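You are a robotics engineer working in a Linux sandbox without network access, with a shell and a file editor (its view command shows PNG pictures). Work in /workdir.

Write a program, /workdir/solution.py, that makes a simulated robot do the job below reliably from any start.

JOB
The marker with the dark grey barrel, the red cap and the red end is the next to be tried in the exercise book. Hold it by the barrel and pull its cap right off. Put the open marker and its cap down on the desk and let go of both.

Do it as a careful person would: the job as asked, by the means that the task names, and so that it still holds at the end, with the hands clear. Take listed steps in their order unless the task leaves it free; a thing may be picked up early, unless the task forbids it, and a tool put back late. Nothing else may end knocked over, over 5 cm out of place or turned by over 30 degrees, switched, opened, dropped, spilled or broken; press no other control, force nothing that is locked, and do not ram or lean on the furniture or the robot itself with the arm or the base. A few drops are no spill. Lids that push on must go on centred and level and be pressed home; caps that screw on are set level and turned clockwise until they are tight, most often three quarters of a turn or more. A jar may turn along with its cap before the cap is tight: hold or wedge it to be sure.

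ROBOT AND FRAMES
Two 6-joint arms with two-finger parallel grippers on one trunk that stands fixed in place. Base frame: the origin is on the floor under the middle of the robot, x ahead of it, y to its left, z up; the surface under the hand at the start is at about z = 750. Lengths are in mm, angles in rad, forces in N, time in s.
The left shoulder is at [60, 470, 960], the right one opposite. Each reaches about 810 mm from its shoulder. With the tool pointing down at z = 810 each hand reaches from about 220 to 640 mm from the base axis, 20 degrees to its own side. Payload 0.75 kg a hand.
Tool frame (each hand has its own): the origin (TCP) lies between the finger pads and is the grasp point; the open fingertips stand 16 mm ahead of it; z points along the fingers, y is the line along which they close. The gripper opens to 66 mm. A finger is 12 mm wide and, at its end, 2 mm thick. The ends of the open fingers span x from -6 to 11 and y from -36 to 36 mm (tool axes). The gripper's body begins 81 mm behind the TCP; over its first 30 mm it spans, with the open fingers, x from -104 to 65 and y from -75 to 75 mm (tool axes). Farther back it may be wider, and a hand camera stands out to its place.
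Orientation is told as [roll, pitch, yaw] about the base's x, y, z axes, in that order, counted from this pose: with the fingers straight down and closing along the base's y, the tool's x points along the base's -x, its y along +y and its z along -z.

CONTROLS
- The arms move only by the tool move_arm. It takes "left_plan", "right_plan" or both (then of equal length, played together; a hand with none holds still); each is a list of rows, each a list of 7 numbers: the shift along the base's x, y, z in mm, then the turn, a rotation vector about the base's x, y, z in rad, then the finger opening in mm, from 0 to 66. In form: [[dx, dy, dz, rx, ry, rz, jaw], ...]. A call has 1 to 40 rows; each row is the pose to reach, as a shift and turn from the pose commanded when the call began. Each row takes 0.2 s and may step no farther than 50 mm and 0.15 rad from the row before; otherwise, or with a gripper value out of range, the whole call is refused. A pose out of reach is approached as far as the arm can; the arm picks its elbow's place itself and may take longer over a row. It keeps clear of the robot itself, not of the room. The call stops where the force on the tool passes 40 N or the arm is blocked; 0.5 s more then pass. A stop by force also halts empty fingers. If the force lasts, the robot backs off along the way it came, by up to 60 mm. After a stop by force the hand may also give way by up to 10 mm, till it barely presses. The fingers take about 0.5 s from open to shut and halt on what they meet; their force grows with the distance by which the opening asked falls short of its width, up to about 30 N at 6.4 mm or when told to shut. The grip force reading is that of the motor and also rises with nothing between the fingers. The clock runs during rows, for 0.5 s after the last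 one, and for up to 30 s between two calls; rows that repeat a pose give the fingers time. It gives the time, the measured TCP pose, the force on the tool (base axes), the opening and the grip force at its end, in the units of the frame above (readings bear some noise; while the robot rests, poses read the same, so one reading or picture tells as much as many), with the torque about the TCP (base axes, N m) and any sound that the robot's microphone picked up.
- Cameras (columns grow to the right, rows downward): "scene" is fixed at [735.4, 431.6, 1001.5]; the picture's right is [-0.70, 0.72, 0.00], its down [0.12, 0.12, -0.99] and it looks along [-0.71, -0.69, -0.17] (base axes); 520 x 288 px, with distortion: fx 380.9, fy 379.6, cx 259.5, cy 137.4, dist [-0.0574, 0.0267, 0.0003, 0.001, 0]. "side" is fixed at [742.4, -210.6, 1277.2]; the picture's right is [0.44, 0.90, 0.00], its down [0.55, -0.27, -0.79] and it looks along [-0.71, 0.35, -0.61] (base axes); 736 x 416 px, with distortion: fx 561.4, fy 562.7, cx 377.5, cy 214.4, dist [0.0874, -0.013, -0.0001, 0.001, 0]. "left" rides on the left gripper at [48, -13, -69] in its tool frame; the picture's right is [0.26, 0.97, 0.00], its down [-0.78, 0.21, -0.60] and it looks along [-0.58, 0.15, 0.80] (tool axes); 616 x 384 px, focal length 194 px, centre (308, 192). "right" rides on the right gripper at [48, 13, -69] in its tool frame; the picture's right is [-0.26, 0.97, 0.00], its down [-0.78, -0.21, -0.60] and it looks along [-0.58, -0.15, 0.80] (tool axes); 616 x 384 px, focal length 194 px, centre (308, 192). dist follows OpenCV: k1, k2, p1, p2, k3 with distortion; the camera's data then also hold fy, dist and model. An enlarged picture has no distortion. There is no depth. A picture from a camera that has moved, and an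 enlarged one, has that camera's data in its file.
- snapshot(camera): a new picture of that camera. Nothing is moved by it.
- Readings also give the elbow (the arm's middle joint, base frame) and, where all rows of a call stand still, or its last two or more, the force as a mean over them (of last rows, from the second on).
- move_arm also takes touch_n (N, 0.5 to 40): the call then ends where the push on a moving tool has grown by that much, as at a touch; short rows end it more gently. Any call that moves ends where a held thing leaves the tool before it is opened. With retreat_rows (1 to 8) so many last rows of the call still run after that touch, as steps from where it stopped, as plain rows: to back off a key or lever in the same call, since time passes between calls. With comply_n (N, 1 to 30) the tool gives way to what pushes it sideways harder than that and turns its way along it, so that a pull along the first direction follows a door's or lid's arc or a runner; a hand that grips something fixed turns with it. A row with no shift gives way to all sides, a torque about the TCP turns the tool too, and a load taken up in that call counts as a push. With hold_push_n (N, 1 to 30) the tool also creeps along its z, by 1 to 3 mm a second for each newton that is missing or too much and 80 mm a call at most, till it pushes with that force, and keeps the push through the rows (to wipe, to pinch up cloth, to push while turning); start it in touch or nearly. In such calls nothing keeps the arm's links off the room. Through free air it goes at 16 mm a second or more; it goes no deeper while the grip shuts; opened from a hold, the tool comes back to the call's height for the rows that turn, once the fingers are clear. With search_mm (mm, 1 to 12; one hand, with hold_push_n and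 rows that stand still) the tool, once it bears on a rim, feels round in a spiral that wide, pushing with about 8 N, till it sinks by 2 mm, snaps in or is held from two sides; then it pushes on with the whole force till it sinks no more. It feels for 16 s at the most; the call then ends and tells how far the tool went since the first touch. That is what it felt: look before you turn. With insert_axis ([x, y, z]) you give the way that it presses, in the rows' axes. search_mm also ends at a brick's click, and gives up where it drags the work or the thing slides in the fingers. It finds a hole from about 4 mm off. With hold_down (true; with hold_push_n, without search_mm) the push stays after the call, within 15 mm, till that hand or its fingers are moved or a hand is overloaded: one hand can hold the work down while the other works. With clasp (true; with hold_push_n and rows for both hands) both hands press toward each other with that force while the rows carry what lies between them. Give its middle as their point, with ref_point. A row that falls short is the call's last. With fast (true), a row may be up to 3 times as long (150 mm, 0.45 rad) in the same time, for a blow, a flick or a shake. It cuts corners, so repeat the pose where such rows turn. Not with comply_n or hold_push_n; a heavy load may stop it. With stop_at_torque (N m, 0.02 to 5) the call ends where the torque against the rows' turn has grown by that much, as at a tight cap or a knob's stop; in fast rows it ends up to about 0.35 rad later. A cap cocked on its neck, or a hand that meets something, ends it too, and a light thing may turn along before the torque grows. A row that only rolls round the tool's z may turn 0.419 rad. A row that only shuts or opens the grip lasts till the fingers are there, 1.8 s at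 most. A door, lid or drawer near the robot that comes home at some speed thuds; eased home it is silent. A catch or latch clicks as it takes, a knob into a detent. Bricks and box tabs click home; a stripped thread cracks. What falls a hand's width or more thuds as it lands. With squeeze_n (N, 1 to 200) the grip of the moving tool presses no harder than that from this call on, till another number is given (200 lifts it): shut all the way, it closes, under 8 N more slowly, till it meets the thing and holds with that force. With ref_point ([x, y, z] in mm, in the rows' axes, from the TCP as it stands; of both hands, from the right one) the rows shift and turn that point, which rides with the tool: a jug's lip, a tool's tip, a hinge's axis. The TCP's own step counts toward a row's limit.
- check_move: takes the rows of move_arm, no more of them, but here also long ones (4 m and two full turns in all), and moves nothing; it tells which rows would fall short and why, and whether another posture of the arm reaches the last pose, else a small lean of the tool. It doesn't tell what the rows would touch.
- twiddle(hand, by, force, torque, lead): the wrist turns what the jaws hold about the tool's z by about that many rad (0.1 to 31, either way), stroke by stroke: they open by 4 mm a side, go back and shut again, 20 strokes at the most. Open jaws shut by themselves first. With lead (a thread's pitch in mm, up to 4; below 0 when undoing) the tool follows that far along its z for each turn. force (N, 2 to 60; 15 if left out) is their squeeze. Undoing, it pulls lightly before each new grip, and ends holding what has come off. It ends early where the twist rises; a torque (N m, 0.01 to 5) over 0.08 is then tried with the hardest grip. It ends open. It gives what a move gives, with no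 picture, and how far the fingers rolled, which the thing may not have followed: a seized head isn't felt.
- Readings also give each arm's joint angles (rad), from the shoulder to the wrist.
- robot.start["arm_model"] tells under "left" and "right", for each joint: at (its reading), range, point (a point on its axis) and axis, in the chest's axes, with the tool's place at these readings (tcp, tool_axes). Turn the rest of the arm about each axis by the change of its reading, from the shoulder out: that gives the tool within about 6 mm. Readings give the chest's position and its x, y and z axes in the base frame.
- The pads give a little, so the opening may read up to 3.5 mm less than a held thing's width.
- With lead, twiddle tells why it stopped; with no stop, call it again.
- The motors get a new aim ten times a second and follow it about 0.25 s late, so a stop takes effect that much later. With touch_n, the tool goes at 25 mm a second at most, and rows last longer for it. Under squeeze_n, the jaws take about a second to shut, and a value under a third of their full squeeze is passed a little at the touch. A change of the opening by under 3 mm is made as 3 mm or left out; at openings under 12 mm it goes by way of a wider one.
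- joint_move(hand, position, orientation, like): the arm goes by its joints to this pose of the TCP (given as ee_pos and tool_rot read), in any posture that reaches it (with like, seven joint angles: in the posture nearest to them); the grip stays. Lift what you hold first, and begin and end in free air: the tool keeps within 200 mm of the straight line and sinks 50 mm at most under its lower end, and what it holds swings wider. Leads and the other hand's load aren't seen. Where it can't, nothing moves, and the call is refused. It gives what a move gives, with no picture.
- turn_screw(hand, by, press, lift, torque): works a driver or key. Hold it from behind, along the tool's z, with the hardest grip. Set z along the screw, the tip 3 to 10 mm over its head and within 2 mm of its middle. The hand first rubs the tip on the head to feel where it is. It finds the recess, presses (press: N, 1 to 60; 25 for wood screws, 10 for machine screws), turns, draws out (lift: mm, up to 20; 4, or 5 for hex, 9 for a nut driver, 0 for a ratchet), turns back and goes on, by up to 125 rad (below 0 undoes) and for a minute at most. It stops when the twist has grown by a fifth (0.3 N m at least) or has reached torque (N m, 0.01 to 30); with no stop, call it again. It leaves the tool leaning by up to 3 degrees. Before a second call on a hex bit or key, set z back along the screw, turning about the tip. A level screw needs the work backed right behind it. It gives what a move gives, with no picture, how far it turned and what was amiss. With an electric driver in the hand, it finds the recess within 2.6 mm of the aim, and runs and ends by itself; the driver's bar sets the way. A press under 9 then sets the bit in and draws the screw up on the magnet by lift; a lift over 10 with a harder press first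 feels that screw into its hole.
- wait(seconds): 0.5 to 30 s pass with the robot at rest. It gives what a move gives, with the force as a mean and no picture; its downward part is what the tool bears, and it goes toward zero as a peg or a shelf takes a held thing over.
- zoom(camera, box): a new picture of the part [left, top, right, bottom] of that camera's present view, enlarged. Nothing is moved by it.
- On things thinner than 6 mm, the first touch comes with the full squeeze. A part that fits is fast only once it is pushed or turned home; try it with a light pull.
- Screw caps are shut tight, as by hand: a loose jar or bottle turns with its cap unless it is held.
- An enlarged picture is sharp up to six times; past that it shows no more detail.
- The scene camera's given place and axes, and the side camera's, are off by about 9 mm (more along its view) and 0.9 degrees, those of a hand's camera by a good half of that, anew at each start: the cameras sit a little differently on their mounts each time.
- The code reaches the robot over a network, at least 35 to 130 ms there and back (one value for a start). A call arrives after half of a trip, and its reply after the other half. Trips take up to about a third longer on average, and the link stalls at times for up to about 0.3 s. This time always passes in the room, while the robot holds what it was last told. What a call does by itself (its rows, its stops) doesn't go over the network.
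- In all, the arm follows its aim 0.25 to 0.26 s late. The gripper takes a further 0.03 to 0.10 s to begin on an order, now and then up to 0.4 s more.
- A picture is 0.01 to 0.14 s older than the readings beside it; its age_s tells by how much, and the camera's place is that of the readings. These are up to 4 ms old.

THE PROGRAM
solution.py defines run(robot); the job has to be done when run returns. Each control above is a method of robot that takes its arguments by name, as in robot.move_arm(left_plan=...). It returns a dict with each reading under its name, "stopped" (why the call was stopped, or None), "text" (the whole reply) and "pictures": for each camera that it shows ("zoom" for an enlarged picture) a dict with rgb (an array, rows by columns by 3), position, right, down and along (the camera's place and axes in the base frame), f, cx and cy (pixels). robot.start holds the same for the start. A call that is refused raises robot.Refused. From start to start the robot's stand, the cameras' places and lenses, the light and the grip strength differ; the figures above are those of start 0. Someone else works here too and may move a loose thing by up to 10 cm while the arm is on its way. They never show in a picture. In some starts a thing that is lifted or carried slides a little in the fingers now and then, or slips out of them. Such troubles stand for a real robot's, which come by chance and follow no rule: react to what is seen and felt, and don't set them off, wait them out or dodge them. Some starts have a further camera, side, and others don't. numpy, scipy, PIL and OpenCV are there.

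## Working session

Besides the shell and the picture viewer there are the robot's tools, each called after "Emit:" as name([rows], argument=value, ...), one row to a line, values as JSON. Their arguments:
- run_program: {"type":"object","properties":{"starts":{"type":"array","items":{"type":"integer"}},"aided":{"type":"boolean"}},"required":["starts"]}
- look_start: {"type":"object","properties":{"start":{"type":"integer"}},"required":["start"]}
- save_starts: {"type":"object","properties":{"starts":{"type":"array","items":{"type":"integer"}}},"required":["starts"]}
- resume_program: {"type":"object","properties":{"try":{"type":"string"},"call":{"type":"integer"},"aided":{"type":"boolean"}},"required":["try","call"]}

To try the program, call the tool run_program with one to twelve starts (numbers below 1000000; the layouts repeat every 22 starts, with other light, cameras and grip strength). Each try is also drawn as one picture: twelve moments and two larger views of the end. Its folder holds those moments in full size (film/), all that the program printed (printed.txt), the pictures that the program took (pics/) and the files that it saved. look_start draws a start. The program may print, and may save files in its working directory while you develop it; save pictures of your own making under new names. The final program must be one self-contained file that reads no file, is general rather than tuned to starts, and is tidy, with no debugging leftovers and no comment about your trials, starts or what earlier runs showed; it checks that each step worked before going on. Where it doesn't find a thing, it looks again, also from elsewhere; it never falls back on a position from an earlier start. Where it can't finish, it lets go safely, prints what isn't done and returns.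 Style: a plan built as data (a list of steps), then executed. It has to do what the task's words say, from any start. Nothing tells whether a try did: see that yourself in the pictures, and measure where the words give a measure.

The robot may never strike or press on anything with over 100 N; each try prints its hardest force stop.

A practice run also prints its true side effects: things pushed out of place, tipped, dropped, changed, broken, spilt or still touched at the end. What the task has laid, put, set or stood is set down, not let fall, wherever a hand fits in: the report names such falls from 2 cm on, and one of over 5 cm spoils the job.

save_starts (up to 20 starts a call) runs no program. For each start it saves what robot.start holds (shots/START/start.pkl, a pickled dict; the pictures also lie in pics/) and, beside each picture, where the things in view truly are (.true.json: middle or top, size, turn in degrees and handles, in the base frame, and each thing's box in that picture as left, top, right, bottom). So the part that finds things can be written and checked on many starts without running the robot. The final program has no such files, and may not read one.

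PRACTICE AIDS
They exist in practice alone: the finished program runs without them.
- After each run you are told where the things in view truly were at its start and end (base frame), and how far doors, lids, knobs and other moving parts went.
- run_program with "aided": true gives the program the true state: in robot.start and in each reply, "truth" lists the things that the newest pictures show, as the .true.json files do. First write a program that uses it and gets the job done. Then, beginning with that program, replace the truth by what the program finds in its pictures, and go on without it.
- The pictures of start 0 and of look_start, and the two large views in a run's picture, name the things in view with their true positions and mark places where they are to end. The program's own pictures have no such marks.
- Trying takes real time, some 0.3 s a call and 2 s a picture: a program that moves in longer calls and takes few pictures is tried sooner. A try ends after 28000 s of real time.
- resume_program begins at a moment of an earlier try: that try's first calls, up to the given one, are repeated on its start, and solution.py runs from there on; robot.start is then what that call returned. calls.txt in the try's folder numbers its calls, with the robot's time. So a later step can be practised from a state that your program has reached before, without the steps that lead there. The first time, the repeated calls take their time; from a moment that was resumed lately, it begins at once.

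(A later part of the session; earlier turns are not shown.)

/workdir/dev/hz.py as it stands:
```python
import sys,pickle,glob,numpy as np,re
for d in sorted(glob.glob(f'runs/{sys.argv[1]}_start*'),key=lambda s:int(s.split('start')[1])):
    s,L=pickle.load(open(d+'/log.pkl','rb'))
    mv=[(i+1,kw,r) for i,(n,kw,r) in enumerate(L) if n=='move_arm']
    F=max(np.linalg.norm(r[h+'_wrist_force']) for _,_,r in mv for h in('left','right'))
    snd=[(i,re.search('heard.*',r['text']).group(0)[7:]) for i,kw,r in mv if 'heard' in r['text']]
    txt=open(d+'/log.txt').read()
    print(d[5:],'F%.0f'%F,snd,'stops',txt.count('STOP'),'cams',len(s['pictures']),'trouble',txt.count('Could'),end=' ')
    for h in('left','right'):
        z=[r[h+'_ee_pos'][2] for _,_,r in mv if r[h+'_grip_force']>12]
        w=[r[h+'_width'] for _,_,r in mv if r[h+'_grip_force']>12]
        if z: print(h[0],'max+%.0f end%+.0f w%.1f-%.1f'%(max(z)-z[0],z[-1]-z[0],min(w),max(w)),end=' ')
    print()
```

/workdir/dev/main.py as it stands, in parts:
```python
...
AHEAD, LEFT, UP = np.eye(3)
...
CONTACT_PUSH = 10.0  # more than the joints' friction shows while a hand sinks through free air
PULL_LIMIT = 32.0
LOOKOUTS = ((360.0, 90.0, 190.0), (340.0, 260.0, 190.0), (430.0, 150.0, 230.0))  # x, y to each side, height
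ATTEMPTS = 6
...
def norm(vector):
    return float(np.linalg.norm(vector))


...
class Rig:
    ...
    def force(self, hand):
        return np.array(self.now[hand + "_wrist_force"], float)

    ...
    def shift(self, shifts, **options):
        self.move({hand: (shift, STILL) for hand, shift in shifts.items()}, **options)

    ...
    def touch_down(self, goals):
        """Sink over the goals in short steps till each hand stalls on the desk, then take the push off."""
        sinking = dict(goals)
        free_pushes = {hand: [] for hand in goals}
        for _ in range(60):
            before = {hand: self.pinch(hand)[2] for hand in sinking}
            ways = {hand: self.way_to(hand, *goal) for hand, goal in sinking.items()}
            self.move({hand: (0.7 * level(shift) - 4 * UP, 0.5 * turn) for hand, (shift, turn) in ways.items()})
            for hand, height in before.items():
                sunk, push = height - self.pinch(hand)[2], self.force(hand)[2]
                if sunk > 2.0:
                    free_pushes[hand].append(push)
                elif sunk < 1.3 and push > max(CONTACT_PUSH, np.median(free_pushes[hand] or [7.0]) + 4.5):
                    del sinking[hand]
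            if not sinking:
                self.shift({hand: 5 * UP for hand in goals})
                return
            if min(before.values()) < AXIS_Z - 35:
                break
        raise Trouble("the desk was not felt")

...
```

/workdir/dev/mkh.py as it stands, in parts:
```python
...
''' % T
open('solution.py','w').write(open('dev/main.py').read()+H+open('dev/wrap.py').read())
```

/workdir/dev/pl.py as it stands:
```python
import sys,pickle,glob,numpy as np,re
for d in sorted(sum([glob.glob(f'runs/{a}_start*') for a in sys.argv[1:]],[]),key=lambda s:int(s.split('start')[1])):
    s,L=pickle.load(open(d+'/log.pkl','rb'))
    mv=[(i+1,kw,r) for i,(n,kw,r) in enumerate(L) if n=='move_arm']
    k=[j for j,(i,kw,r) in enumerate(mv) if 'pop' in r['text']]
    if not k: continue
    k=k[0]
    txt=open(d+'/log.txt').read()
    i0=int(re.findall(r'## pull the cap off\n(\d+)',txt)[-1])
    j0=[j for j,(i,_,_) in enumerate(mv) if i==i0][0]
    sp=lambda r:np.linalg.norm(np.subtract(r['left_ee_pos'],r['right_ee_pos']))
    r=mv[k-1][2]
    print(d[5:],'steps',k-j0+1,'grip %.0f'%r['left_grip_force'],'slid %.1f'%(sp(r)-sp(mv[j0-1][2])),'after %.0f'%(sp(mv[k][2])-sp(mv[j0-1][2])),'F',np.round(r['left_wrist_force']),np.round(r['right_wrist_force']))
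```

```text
truly, at the end (base frame, mm): red permanent marker middle [334.0, -1.0, 757.0], turned 83.0 degrees; red permanent marker cap middle [341.0, 126.0, 758.0], turned 173.0 degrees; exercise book's left page middle [539.0, 99.0, 754.0], its own corners [[427.0, 154.0, 753.0], [444.0, 17.0, 752.0], [652.0, 44.0, 752.0], [635.0, 180.0, 756.0]], 100% lying open; exercise book cover middle [540.0, 97.0, 752.0], turned to 0.0 degrees (shut 180.0, open 0.0); exercise book's right page middle [557.0, -40.0, 754.0], its own corners [[444.0, 16.0, 752.0], [461.0, -121.0, 754.0], [670.0, -95.0, 753.0], [652.0, 42.0, 752.0]], 100% lying open; exercise book middle [557.0, -41.0, 752.0], turned -83.0 degrees; scale tare key middle [473.0, 335.0, 766.0], slid to -0.0 (shut 0.0, open 2.0); desk scale middle [556.0, 380.0, 759.0], turned -98.0 degrees; scale power key middle [488.0, 446.0, 766.0], slid to -0.0 (shut 0.0, open 2.0); controller pairing button middle [690.0, -221.0, 786.0], slid to -0.0 (shut 0.0, open 2.0); game controller middle [662.0, -237.0, 768.0], turned -90.0 degrees; pink felt pen cap middle [761.0, 83.0, 755.0], turned 2.0 degrees; thumb stick middle [706.0, -224.0, 793.0], turned to 0.0 degrees (shut 0.0, open 20.0); sky blue art marker cap middle [779.0, 80.0, 758.0], turned -105.0 degrees
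truly, parts that move: scale tare key slides from 0 (shut) to 2 (open) mm: -0 at the start, -0 to -0 on the way, -0 at the end; scale power key slides from 0 (shut) to 2 (open) mm: -0 at the start, -0 to -0 on the way, -0 at the end; exercise book cover turns from 180 (shut) to 0 (open) degrees: 0 at the start, 0 to 0 on the way, 0 at the end; controller pairing button slides from 0 (shut) to 2 (open) mm: -0 at the start, -0 to -0 on the way, -0 at the end; thumb stick turns from 0 (shut) to 20 (open) degrees: 0 at the start, 0 to 0 on the way, 0 at the end
Done: the open marker and its cap lie on the desk.

start 28: the program ran to its end; ended at 55 s after 75 calls; force stops 0; side effects: none; picture: runs/018_start28/film.png
truly, at the start (base frame, mm): red permanent marker middle [388.0, 33.0, 758.0], turned -90.0 degrees; scale tare key middle [523.0, 335.0, 766.0], slid to -0.0 (shut 0.0, open 2.0); red permanent marker cap middle [395.0, 88.0, 759.0], turned -89.0 degrees; scale power key middle [538.0, 446.0, 766.0], slid to -0.0 (shut 0.0, open 2.0); desk scale middle [606.0, 380.0, 759.0], turned -98.0 degrees; exercise book's left page middle [589.0, 99.0, 754.0], its own corners [[477.0, 154.0, 753.0], [494.0, 17.0, 752.0], [702.0, 44.0, 752.0], [685.0, 180.0, 756.0]], 100% lying open; exercise book cover middle [590.0, 97.0, 752.0], turned to 0.0 degrees (shut 180.0, open 0.0); black gel pen cap middle [773.0, 292.0, 756.0], turned -61.0 degrees; clear gel pen cap middle [783.0, 311.0, 756.0], turned 101.0 degrees; exercise book middle [607.0, -41.0, 752.0], turned -83.0 degrees; exercise book's right page middle [607.0, -40.0, 754.0], its own corners [[494.0, 15.0, 752.0], [511.0, -121.0, 754.0], [720.0, -95.0, 753.0], [702.0, 42.0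, 752.0]], 100% lying open; clear gel pen middle [822.0, 345.0, 755.0], turned -157.0 degrees; clear gel pen middle [823.0, 363.0, 755.0], turned -161.0 degrees; black gel pen middle [825.0, 379.0, 755.0], turned -161.0 degrees; black gel pen cap middle [833.0, 261.0, 756.0], turned 34.0 degrees; black gel pen cap middle [838.0, 247.0, 756.0], turned 77.0 degrees
truly, at the end (base frame, mm): red permanent marker middle [378.0, 0.0, 757.0], turned 83.0 degrees; red permanent marker cap middle [395.0, 125.0, 758.0], turned -84.0 degrees; exercise book's left page middle [589.0, 99.0, 754.0], its own corners [[477.0, 154.0, 753.0], [494.0, 17.0, 752.0], [702.0, 44.0, 752.0], [685.0, 180.0, 756.0]], 100% lying open; exercise book cover middle [590.0, 97.0, 752.0], turned to 0.0 degrees (shut 180.0, open 0.0); exercise book's right page middle [607.0, -40.0, 754.0], its own corners [[494.0, 15.0, 752.0], [511.0, -121.0, 754.0], [720.0, -95.0, 753.0], [702.0, 42.0, 752.0]], 100% lying open; scale tare key middle [523.0, 335.0, 766.0], slid to -0.0 (shut 0.0, open 2.0); exercise book middle [607.0, -41.0, 752.0], turned -83.0 degrees; desk scale middle [606.0, 380.0, 759.0], turned -98.0 degrees; scale power key middle [538.0, 446.0, 766.0], slid to -0.0 (shut 0.0, open 2.0); controller back button middle [728.0, -237.0, 786.0], slid to -0.0 (shut 0.0, open 2.0); controller pairing button middle [740.0, -222.0, 786.0], slid to -0.0 (shut 0.0, open 2.0); blue big-tank marker cap middle [788.0, 20.0, 760.0], turned -76.0 degrees; game controller middle [712.0, -237.0, 768.0], turned -90.0 degrees; black gel pen cap middle [773.0, 292.0, 756.0], turned -61.0 degrees; navy felt pen cap middle [803.0, 47.0, 755.0], turned -166.0 degrees; pink felt pen cap middle [811.0, 82.0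, 755.0], turned 2.0 degrees
truly, parts that move: scale tare key slides from 0 (shut) to 2 (open) mm: -0 at the start, -0 to -0 on the way, -0 at the end; scale power key slides from 0 (shut) to 2 (open) mm: -0 at the start, -0 to -0 on the way, -0 at the end; exercise book cover turns from 180 (shut) to 0 (open) degrees: 0 at the start, 0 to 0 on the way, 0 at the end; controller back button slides from 0 (shut) to 2 (open) mm: -0 at the start, -0 to -0 on the way, -0 at the end; controller pairing button slides from 0 (shut) to 2 (open) mm: -0 at the start, -0 to -0 on the way, -0 at the end; thumb stick turns from 0 (shut) to 20 (open) degrees: 0 at the start, 0 to 0 on the way, 0 at the end
Done: the open marker and its cap lie on the desk.
```

```bash
cd /workdir && python dev/hz.py 018; python dev/pl.py 018; cut -c1-260 runs/018_start19/log.txt | sed -n 1,75p
```

```text
018_start17 F22 [(55, 'pop')] stops 0 cams 4 trouble 0 l max+19 end+0 w14.3-14.6 r max+19 end+0 w13.5-13.5 
018_start18 F25 [(47, 'pop')] stops 0 cams 4 trouble 0 l max+12 end+0 w14.4-14.7 r max+11 end-0 w13.4-13.5 
018_start19 F28 [(101, 'pop')] stops 1 cams 4 trouble 1 l max+17 end+0 w14.2-14.4 r max+16 end-0 w13.4-13.4 
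018_start20 F24 [(62, 'pop')] stops 0 cams 4 trouble 0 l max+15 end-0 w14.2-14.2 r max+14 end-1 w13.5-13.5 
018_start21 F22 [(53, 'pop')] stops 0 cams 4 trouble 0 l max+17 end-0 w14.4-14.4 r max+15 end-0 w13.4-13.4 
018_start22 F30 [(50, 'pop')] stops 0 cams 4 trouble 0 l max+24 end+0 w14.3-14.3 r max+21 end-0 w13.3-13.6 
018_start23 F26 [(54, 'pop')] stops 0 cams 4 trouble 0 l max+14 end+0 w14.4-14.4 r max+13 end-1 w13.3-13.3 
018_start24 F23 [(57, 'pop')] stops 0 cams 4 trouble 0 l max+19 end+0 w14.4-14.4 r max+15 end-1 w13.2-13.5 
018_start25 F23 [(57, 'pop')] stops 0 cams 4 trouble 0 l max+15 end-0 w14.3-14.3 r max+14 end+0 w13.4-13.4 
018_start26 F28 [(50, 'pop')] stops 0 cams 4 trouble 0 l max+16 end+0 w14.5-14.5 r max+16 end+2 w13.3-13.6 
018_start27 F22 [(53, 'pop')] stops 0 cams 4 trouble 0 l max+19 end+0 w14.5-14.5 r max+17 end-0 w13.3-13.3 
018_start28 F24 [(52, 'pop')] stops 0 cams 4 trouble 0 l max+19 end+1 w14.6-14.6 r max+15 end+0 w13.7-13.7 
018_start17 steps 9 grip 24 slid 0.1 after 34 F [ -5. -19.  -6.] [-1. 17. -6.]
018_start18 steps 3 grip 33 slid 0.4 after 16 F [ -4. -10.  -7.] [-1. 12. -7.]
018_start19 steps 7 grip 32 slid 0.4 after 27 F [ -7. -15.  -7.] [-1. 15. -5.]
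018_start20 steps 5 grip 33 slid 0.4 after 22 F [ -4. -12.  -6.] [ 3. 18. -6.]
018_start21 steps 6 grip 33 slid 0.7 after 23 F [ -6. -10.  -4.] [-1. 12. -7.]
018_start22 steps 10 grip 30 slid 0.9 after 38 F [-14.  -9.  -2.] [-3. 15. -3.]
018_start23 steps 6 grip 28 slid 0.4 after 24 F [ -5. -11.  -7.] [ 5. 20. -7.]
018_start24 steps 6 grip 33 slid 0.3 after 15 F [ -5. -10.  -7.] [-3.  9. -6.]
018_start25 steps 6 grip 33 slid 0.3 after 33 F [ -7. -10.  -6.] [-4. 11. -4.]
018_start26 steps 7 grip 26 slid 0.7 after 29 F [ -6. -14.  -5.] [-2. 17. -7.]
018_start27 steps 8 grip 33 slid 0.6 after 32 F [ -7. -16.  -6.] [ 1. 18. -6.]
018_start28 steps 6 grip 20 slid 0.2 after 29 F [-7. -9. -5.] [-1. 14. -4.]
## find the marker
1 snapshot {'camera': 'scene'} []
2 snapshot {'camera': 'right'} []
3 snapshot {'camera': 'left'} []
4 snapshot {'camera': 'side'} []
## bring the hands over it
5 t4.2 |l d[ -42.1  -56.  -141.8] p[352.  159.2 885.5] F[ 2 -1  6] w65.9/0 |r d[  -5.5  107.8 -139.4] p[334.1   3.9 884.8] F[5 4 6] w65.9/0
6 snapshot {'camera': 'right'} []
7 snapshot {'camera': 'left'} []
## see that both hands can work on it
## grip the barrel
9 snapshot {'camera': 'right'} []
10 t6.3 |r d[  0.9   7.1 -87.7] p[332.7  12.4 794.8] F[4 5 5] w40.0/0
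11 t7.1 |r d[ 2.3 -1.4  2.3] p[334.5  10.5 793.9] F[0 1 2] w40.0/0
12 t8.0 |r d[0.5 0.5 3.2] p[334.2   7.8 793.3] F[-4 -5  1] w40.0/0
13 snapshot {'camera': 'right'} []
14 t9.0 |r d[-0.7  2.2 -4. ] p[333.9   8.9 793.6] F[ -8 -12   4] w40.0/0
15 t10.0 |r d[-0.5  1.4 -4. ] p[333.6  11.2 791.1] F[-5 -6  5] w40.0/0
16 t10.8 |r d[-0.3 -0.2 -4. ] p[333.5  11.5 787. ] F[-4 -7  5] w40.0/0
17 t11.6 |r d[-0.2 -0.4 -4. ] p[336.   13.2 786.6] F[3 4 5] w40.0/0
18 t12.4 |r d[-2.  -1.6 -4. ] p[333.9  12.1 782.5] F[4 6 4] w40.0/0
19 t13.2 |r d[-0.5 -0.8 -4. ] p[333.4  11.3 778.6] F[4 5 6] w40.0/0
20 t14.1 |r d[-0.2 -0.2 -4. ] p[333.1  11.1 774.3] F[4 5 6] w40.0/0
21 t14.9 |r d[ 0.  -0.1 -4. ] p[330.9   9.9 767.5] F[-3 -6  4] w40.0/0
22 t15.7 |r d[ 1.6  0.7 -4. ] p[331.5  10.5 767.2] F[-2 -4  9] w39.8/0
23 t16.5 |r d[ 1.2  0.3 -4. ] p[331.8  10.5 767.1] F[ -9 -15  16] w39.4/0
24 t17.3 |r d[0. 0. 5.] p[331.8  10.5 767.1] F[-10 -14  10] w39.4/0
25 snapshot {'camera': 'right'} []
26 t19.0 |r d[0. 0. 0.] p[335.1  10.  766.9] F[-1 -3  9] w13.4/33
## grip the cap
27 snapshot {'camera': 'left'} []
28 t20.7 |l d[ -2.9 -63.1 -87.4] p[346.1 100.  794.1] F[-8  9  6] w40.0/0
29 t21.5 |l d[ 0.7 -3.6  0.6] p[347.   95.9 794.5] F[-10  10   4] w40.0/0
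30 snapshot {'camera': 'left'} []
31 t22.6 |l d[ 1.1  1.6 -4. ] p[346.6  96.1 790.5] F[-9  8  5] w40.0/0
32 t23.4 |l d[ 1.4  1.5 -4. ] p[348.5  95.7 788.3] F[-5  4  6] w40.0/0
33 t24.2 |l d[ 0.1  1.7 -4. ] p[349.1  95.1 785.2] F[-1 -1  6] w40.0/0
34 t25.1 |l d[-0.4  2.2 -4. ] p[350.2  97.4 781.9] F[ 0 -1  5] w40.0/0
35 t25.9 |l d[-1.1  0.5 -4. ] p[350.4  98.8 778.3] F[ 3 -3  7] w40.0/0
36 t26.7 |l d[-1.3 -0.4 -4. ] p[349.2  99.  774. ] F[ 3 -2  5] w40.0/0
37 t27.6 |l d[-0.4 -0.6 -4. ] p[347.2  99.1 769.4] F[-3  3  5] w40.0/0
38 t28.4 |l d[ 1.  -0.6 -4. ] p[346.6  99.3 766.9] F[-6  8 12] w40.2/1
39 t29.2 |l d[ 1.4 -0.8 -4. ] p[347.   99.3 766.8] F[-12  15  20] w40.8/3
40 t30.0 |l d[0. 0. 5.] p[346.9  99.4 766.8] F[-11  12  11] w40.6/2
41 snapshot {'camera': 'left'} []
42 t31.1 |l d[0. 0. 0.] p[346.2  99.3 766.8] F[ 2  0 -1] w29.9/0 STOP stopped in row 1 (left hand): the force on the tool passed its limit at 50 N (the readings are from after the stop); the commanded pose is now the measured one
Could not grip the cap: stopped in row 1 (left hand): the force on the tool passed its limit at 50 N (the readings are from after the stop); the commanded pose is now the measured one.
43 t32.3 |l d[0. 0. 0.] p[345.7  99.  767.1] F[ 2 -1  0] w39.8/0
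44 t33.1 |r d[ 0.  0. -4.] p[334.7  12.  767.2] F[0 0 3] w13.4/34
45 t33.9 |r d[-1.3 -0.2 -4. ] p[335.8  13.4 767.5] F[2 3 6] w13.4/32
46 t34.8 |r d[-2.  -1.2 -4. ] p[335.8  13.4 767.4] F[ 0 -3  8] w13.4/32
47 t35.6 |r d[-2.  -1.2 -4. ] p[335.8  13.4 766.8] F[-1 -3 10] w13.4/33
48 t36.4 |r d[-2.  -1.2 -4. ] p[335.9  13.4 766.8] F[ 1 -1 11] w13.4/32
49 t37.2 |r d[-2.1 -1.2 -4. ] p[335.9  13.5 766.8] F[ 3 -1 15] w13.4/33
50 t38.0 |r d[0. 0. 5.] p[335.9  13.5 766.8] F[4 1 9] w13.4/33
51 t39.4 |r d[0. 0. 0.] p[325.2  15.3 767.3] F[-2  2 17] w39.4/0
52 t41.5 |l d[  0.   0. 126.] p[342.8 101.  879. ] F[-2 -1 -9] w39.8/0 |r d[  0.   -0.  125.4] p[324.9   4.7 857.7] F[-2 -3 -7] w40.3/0
53 t42.5 |l d[ 2.4 -2.1 13.7] p[345.5  99.2 891.7] F[ 0  0 -9] w39.8/0 |r d[ 0.3 10.6 35. ] p[327.5  14.9 892.5] F[-2 -4 -8] w40.3/0
## find the marker
54 snapshot {'camera': 'scene'} []
55 snapshot {'camera': 'right'} []
56 snapshot {'camera': 'left'} []
57 snapshot {'camera': 'side'} []
## bring the hands over it
58 t44.1 |l d[  9.8  63.4 -14. ] p[357.1 158.1 885.6] F[ 14 -10  -3] w39.8/0 |r d[ 10.6  -4.2 -14.8] p[337.6  15.2 892.8] F[ 8 12  2] w40.3/0
59 t45.0 |r d[  0.5  -4.5 -15.1] p[338.8  11.1 885.8] F[-6 -8  2] w40.3/0
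60 snapshot {'camera': 'right'} []
61 snapshot {'camera': 'left'} []
## see that both hands can work on it
## grip the barrel
63 snapshot {'camera': 'right'} []
64 t46.9 |r d[  0.9   2.9 -90.1] p[339.7  13.9 798.5] F[5 5 5] w40.3/0
65 snapshot {'camera': 'right'} []
66 t47.9 |r d[-1.4  0.6 -4. ] p[339.2  14.3 793.4] F[3 5 6] w40.3/0
67 t48.8 |r d[-1.1  0.3 -4. ] p[337.5  12.7 787.5] F[-6 -8  4] w40.3/0
```

View /workdir/runs/018_start19/film.png

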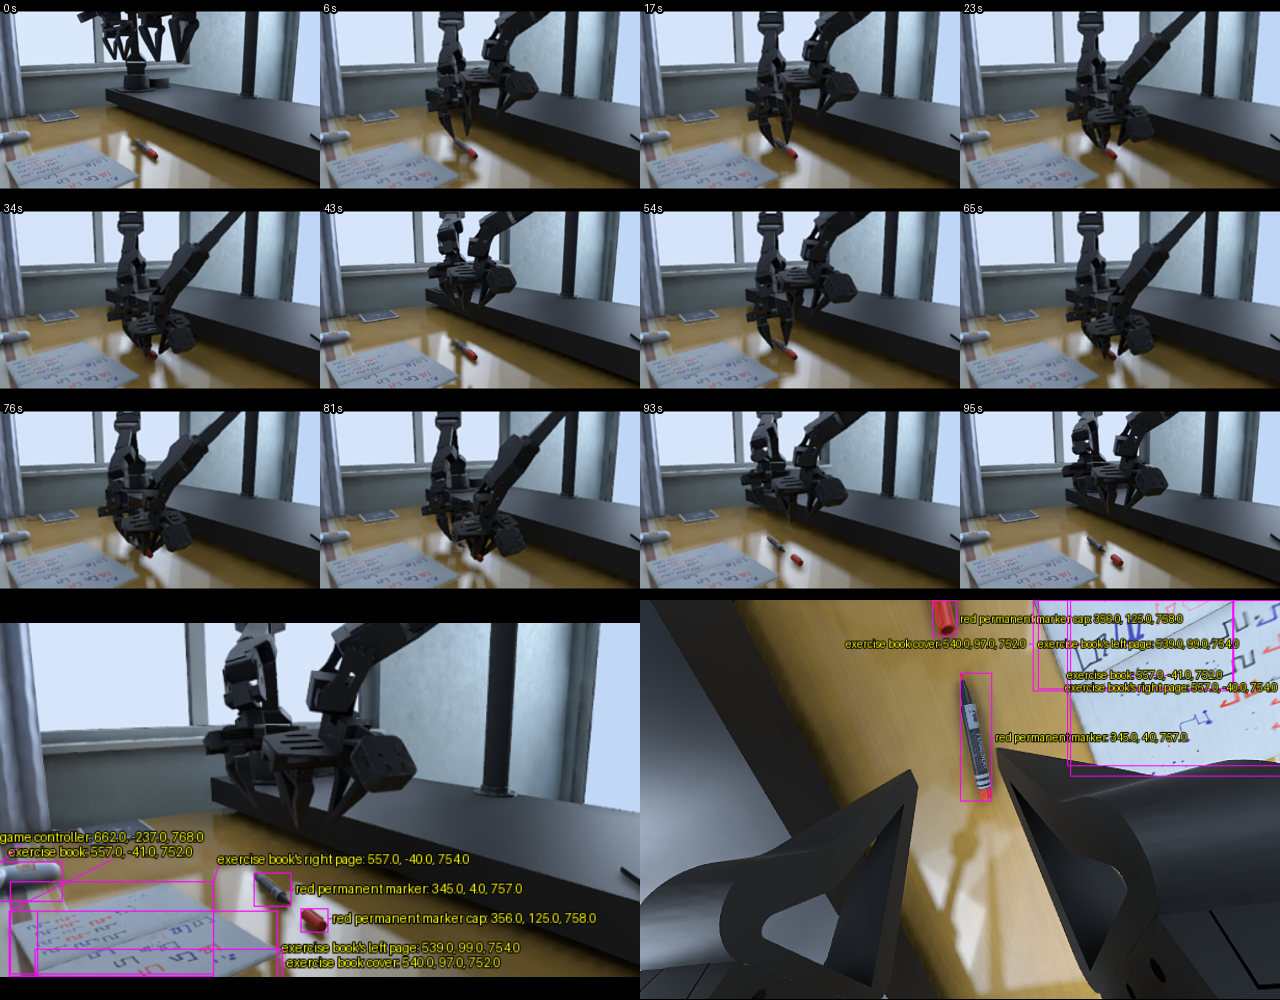

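```bash
cd /workdir && cat > dev/relief.py <<'E'
import sys,pickle,glob,numpy as np
np.set_printoptions(precision=0,suppress=True,linewidth=200)
rows=[]
for d in sorted(sum([glob.glob(f'runs/{a}_start*') for a in sys.argv[1:]],[])):
    s,L=pickle.load(open(d+'/log.pkl','rb'))
    mv=[(i+1,kw,r) for i,(n,kw,r) in enumerate(L) if n=='move_arm']
    for j,(i,kw,r) in enumerate(mv):
        for h in('left','right'):
            p=kw.get(h+'_plan')
            if not p or j<2: continue
            if np.allclose(p[-1][:6],0) and abs(p[-1][6]-mv[j-1][2][h+'_width'])>12 and mv[j-1][2][h+'_ee_pos'][2]<785 and (p[-1][6]==0)==(mv[j-1][2][h+'_width']>30):
                a,b=mv[j-2][2],mv[j-1][2]
                pb=mv[j-1][1].get(h+'_plan',[[0]*7])[-1]
                rows.append((p[-1][6]==0,a[h+'_wrist_force'][2],pb[2],b[h+'_wrist_force'][2],b[h+'_ee_pos'][2]-a[h+'_ee_pos'][2],r[h+'_wrist_force'][2],r[h+'_ee_pos'][2]-b[h+'_ee_pos'][2],np.linalg.norm(np.subtract(r[h+'_ee_pos'],b[h+'_ee_pos'])[:2]),np.linalg.norm(b[h+'_wrist_force'][:2])))
R=np.array(rows,float)
np.set_printoptions(precision=1)
print('cols: push before, relief, push after relief, dz relief, push after jaw, dz jaw, dxy jaw, lateral')
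for k,n in((1,'shut'),(0,'open')):
    A=R[R[:,0]==k][:,1:]
    print(n,len(A));print(np.percentile(A,[0,10,50,90,100],axis=0))
E
python dev/relief.py 011 018
```

```text
cols: push before, relief, push after relief, dz relief, push after jaw, dz jaw, dxy jaw, lateral
shut 42
[[10.1  5.   2.9 -0.2 -0.9 -0.6  0.1  0.6]
 [10.9  5.   4.  -0.1  3.2 -0.5  0.3  3.7]
 [12.7  5.   6.5  0.   5.3 -0.1  1.1  9.4]
 [18.5  5.  10.6  0.1  9.   0.2  3.3 17.4]
 [21.2  5.  12.7  0.5 12.4  0.5  7.5 21.6]]
open 41
[[ 8.7  5.   1.5 -0.2 -1.4 -1.3  0.4  3.3]
 [10.5  5.   3.3 -0.1  3.1 -0.3  0.6  5.9]
 [13.   5.   5.7  0.   5.8  0.2  2.3 10. ]
 [16.   5.   9.1  0.1 10.2  0.5  6.7 14.3]
 [19.7  5.  10.5  0.2 16.9  0.8 10.9 16.8]]
```

```bash
cd /workdir && python - <<'E'
p='dev/main.py'
s=open(p).read()
s=s.replace("""                self.shift({hand: 5 * UP for hand in goals})
""","""                self.shift({hand: np.clip((self.force(hand)[2] - 2) / STIFFNESS, 5, 12) * UP for hand in goals})
""")
s=s.replace("""PULL_LIMIT = 32.0
""","""STIFFNESS = 1.5  # the push on the desk for each mm that the command lies under it
PULL_LIMIT = 32.0
""")
open(p,'w').write(s)
E
cat dev/main.py dev/wrap.py > solution.py
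```

```text
(no output)
```

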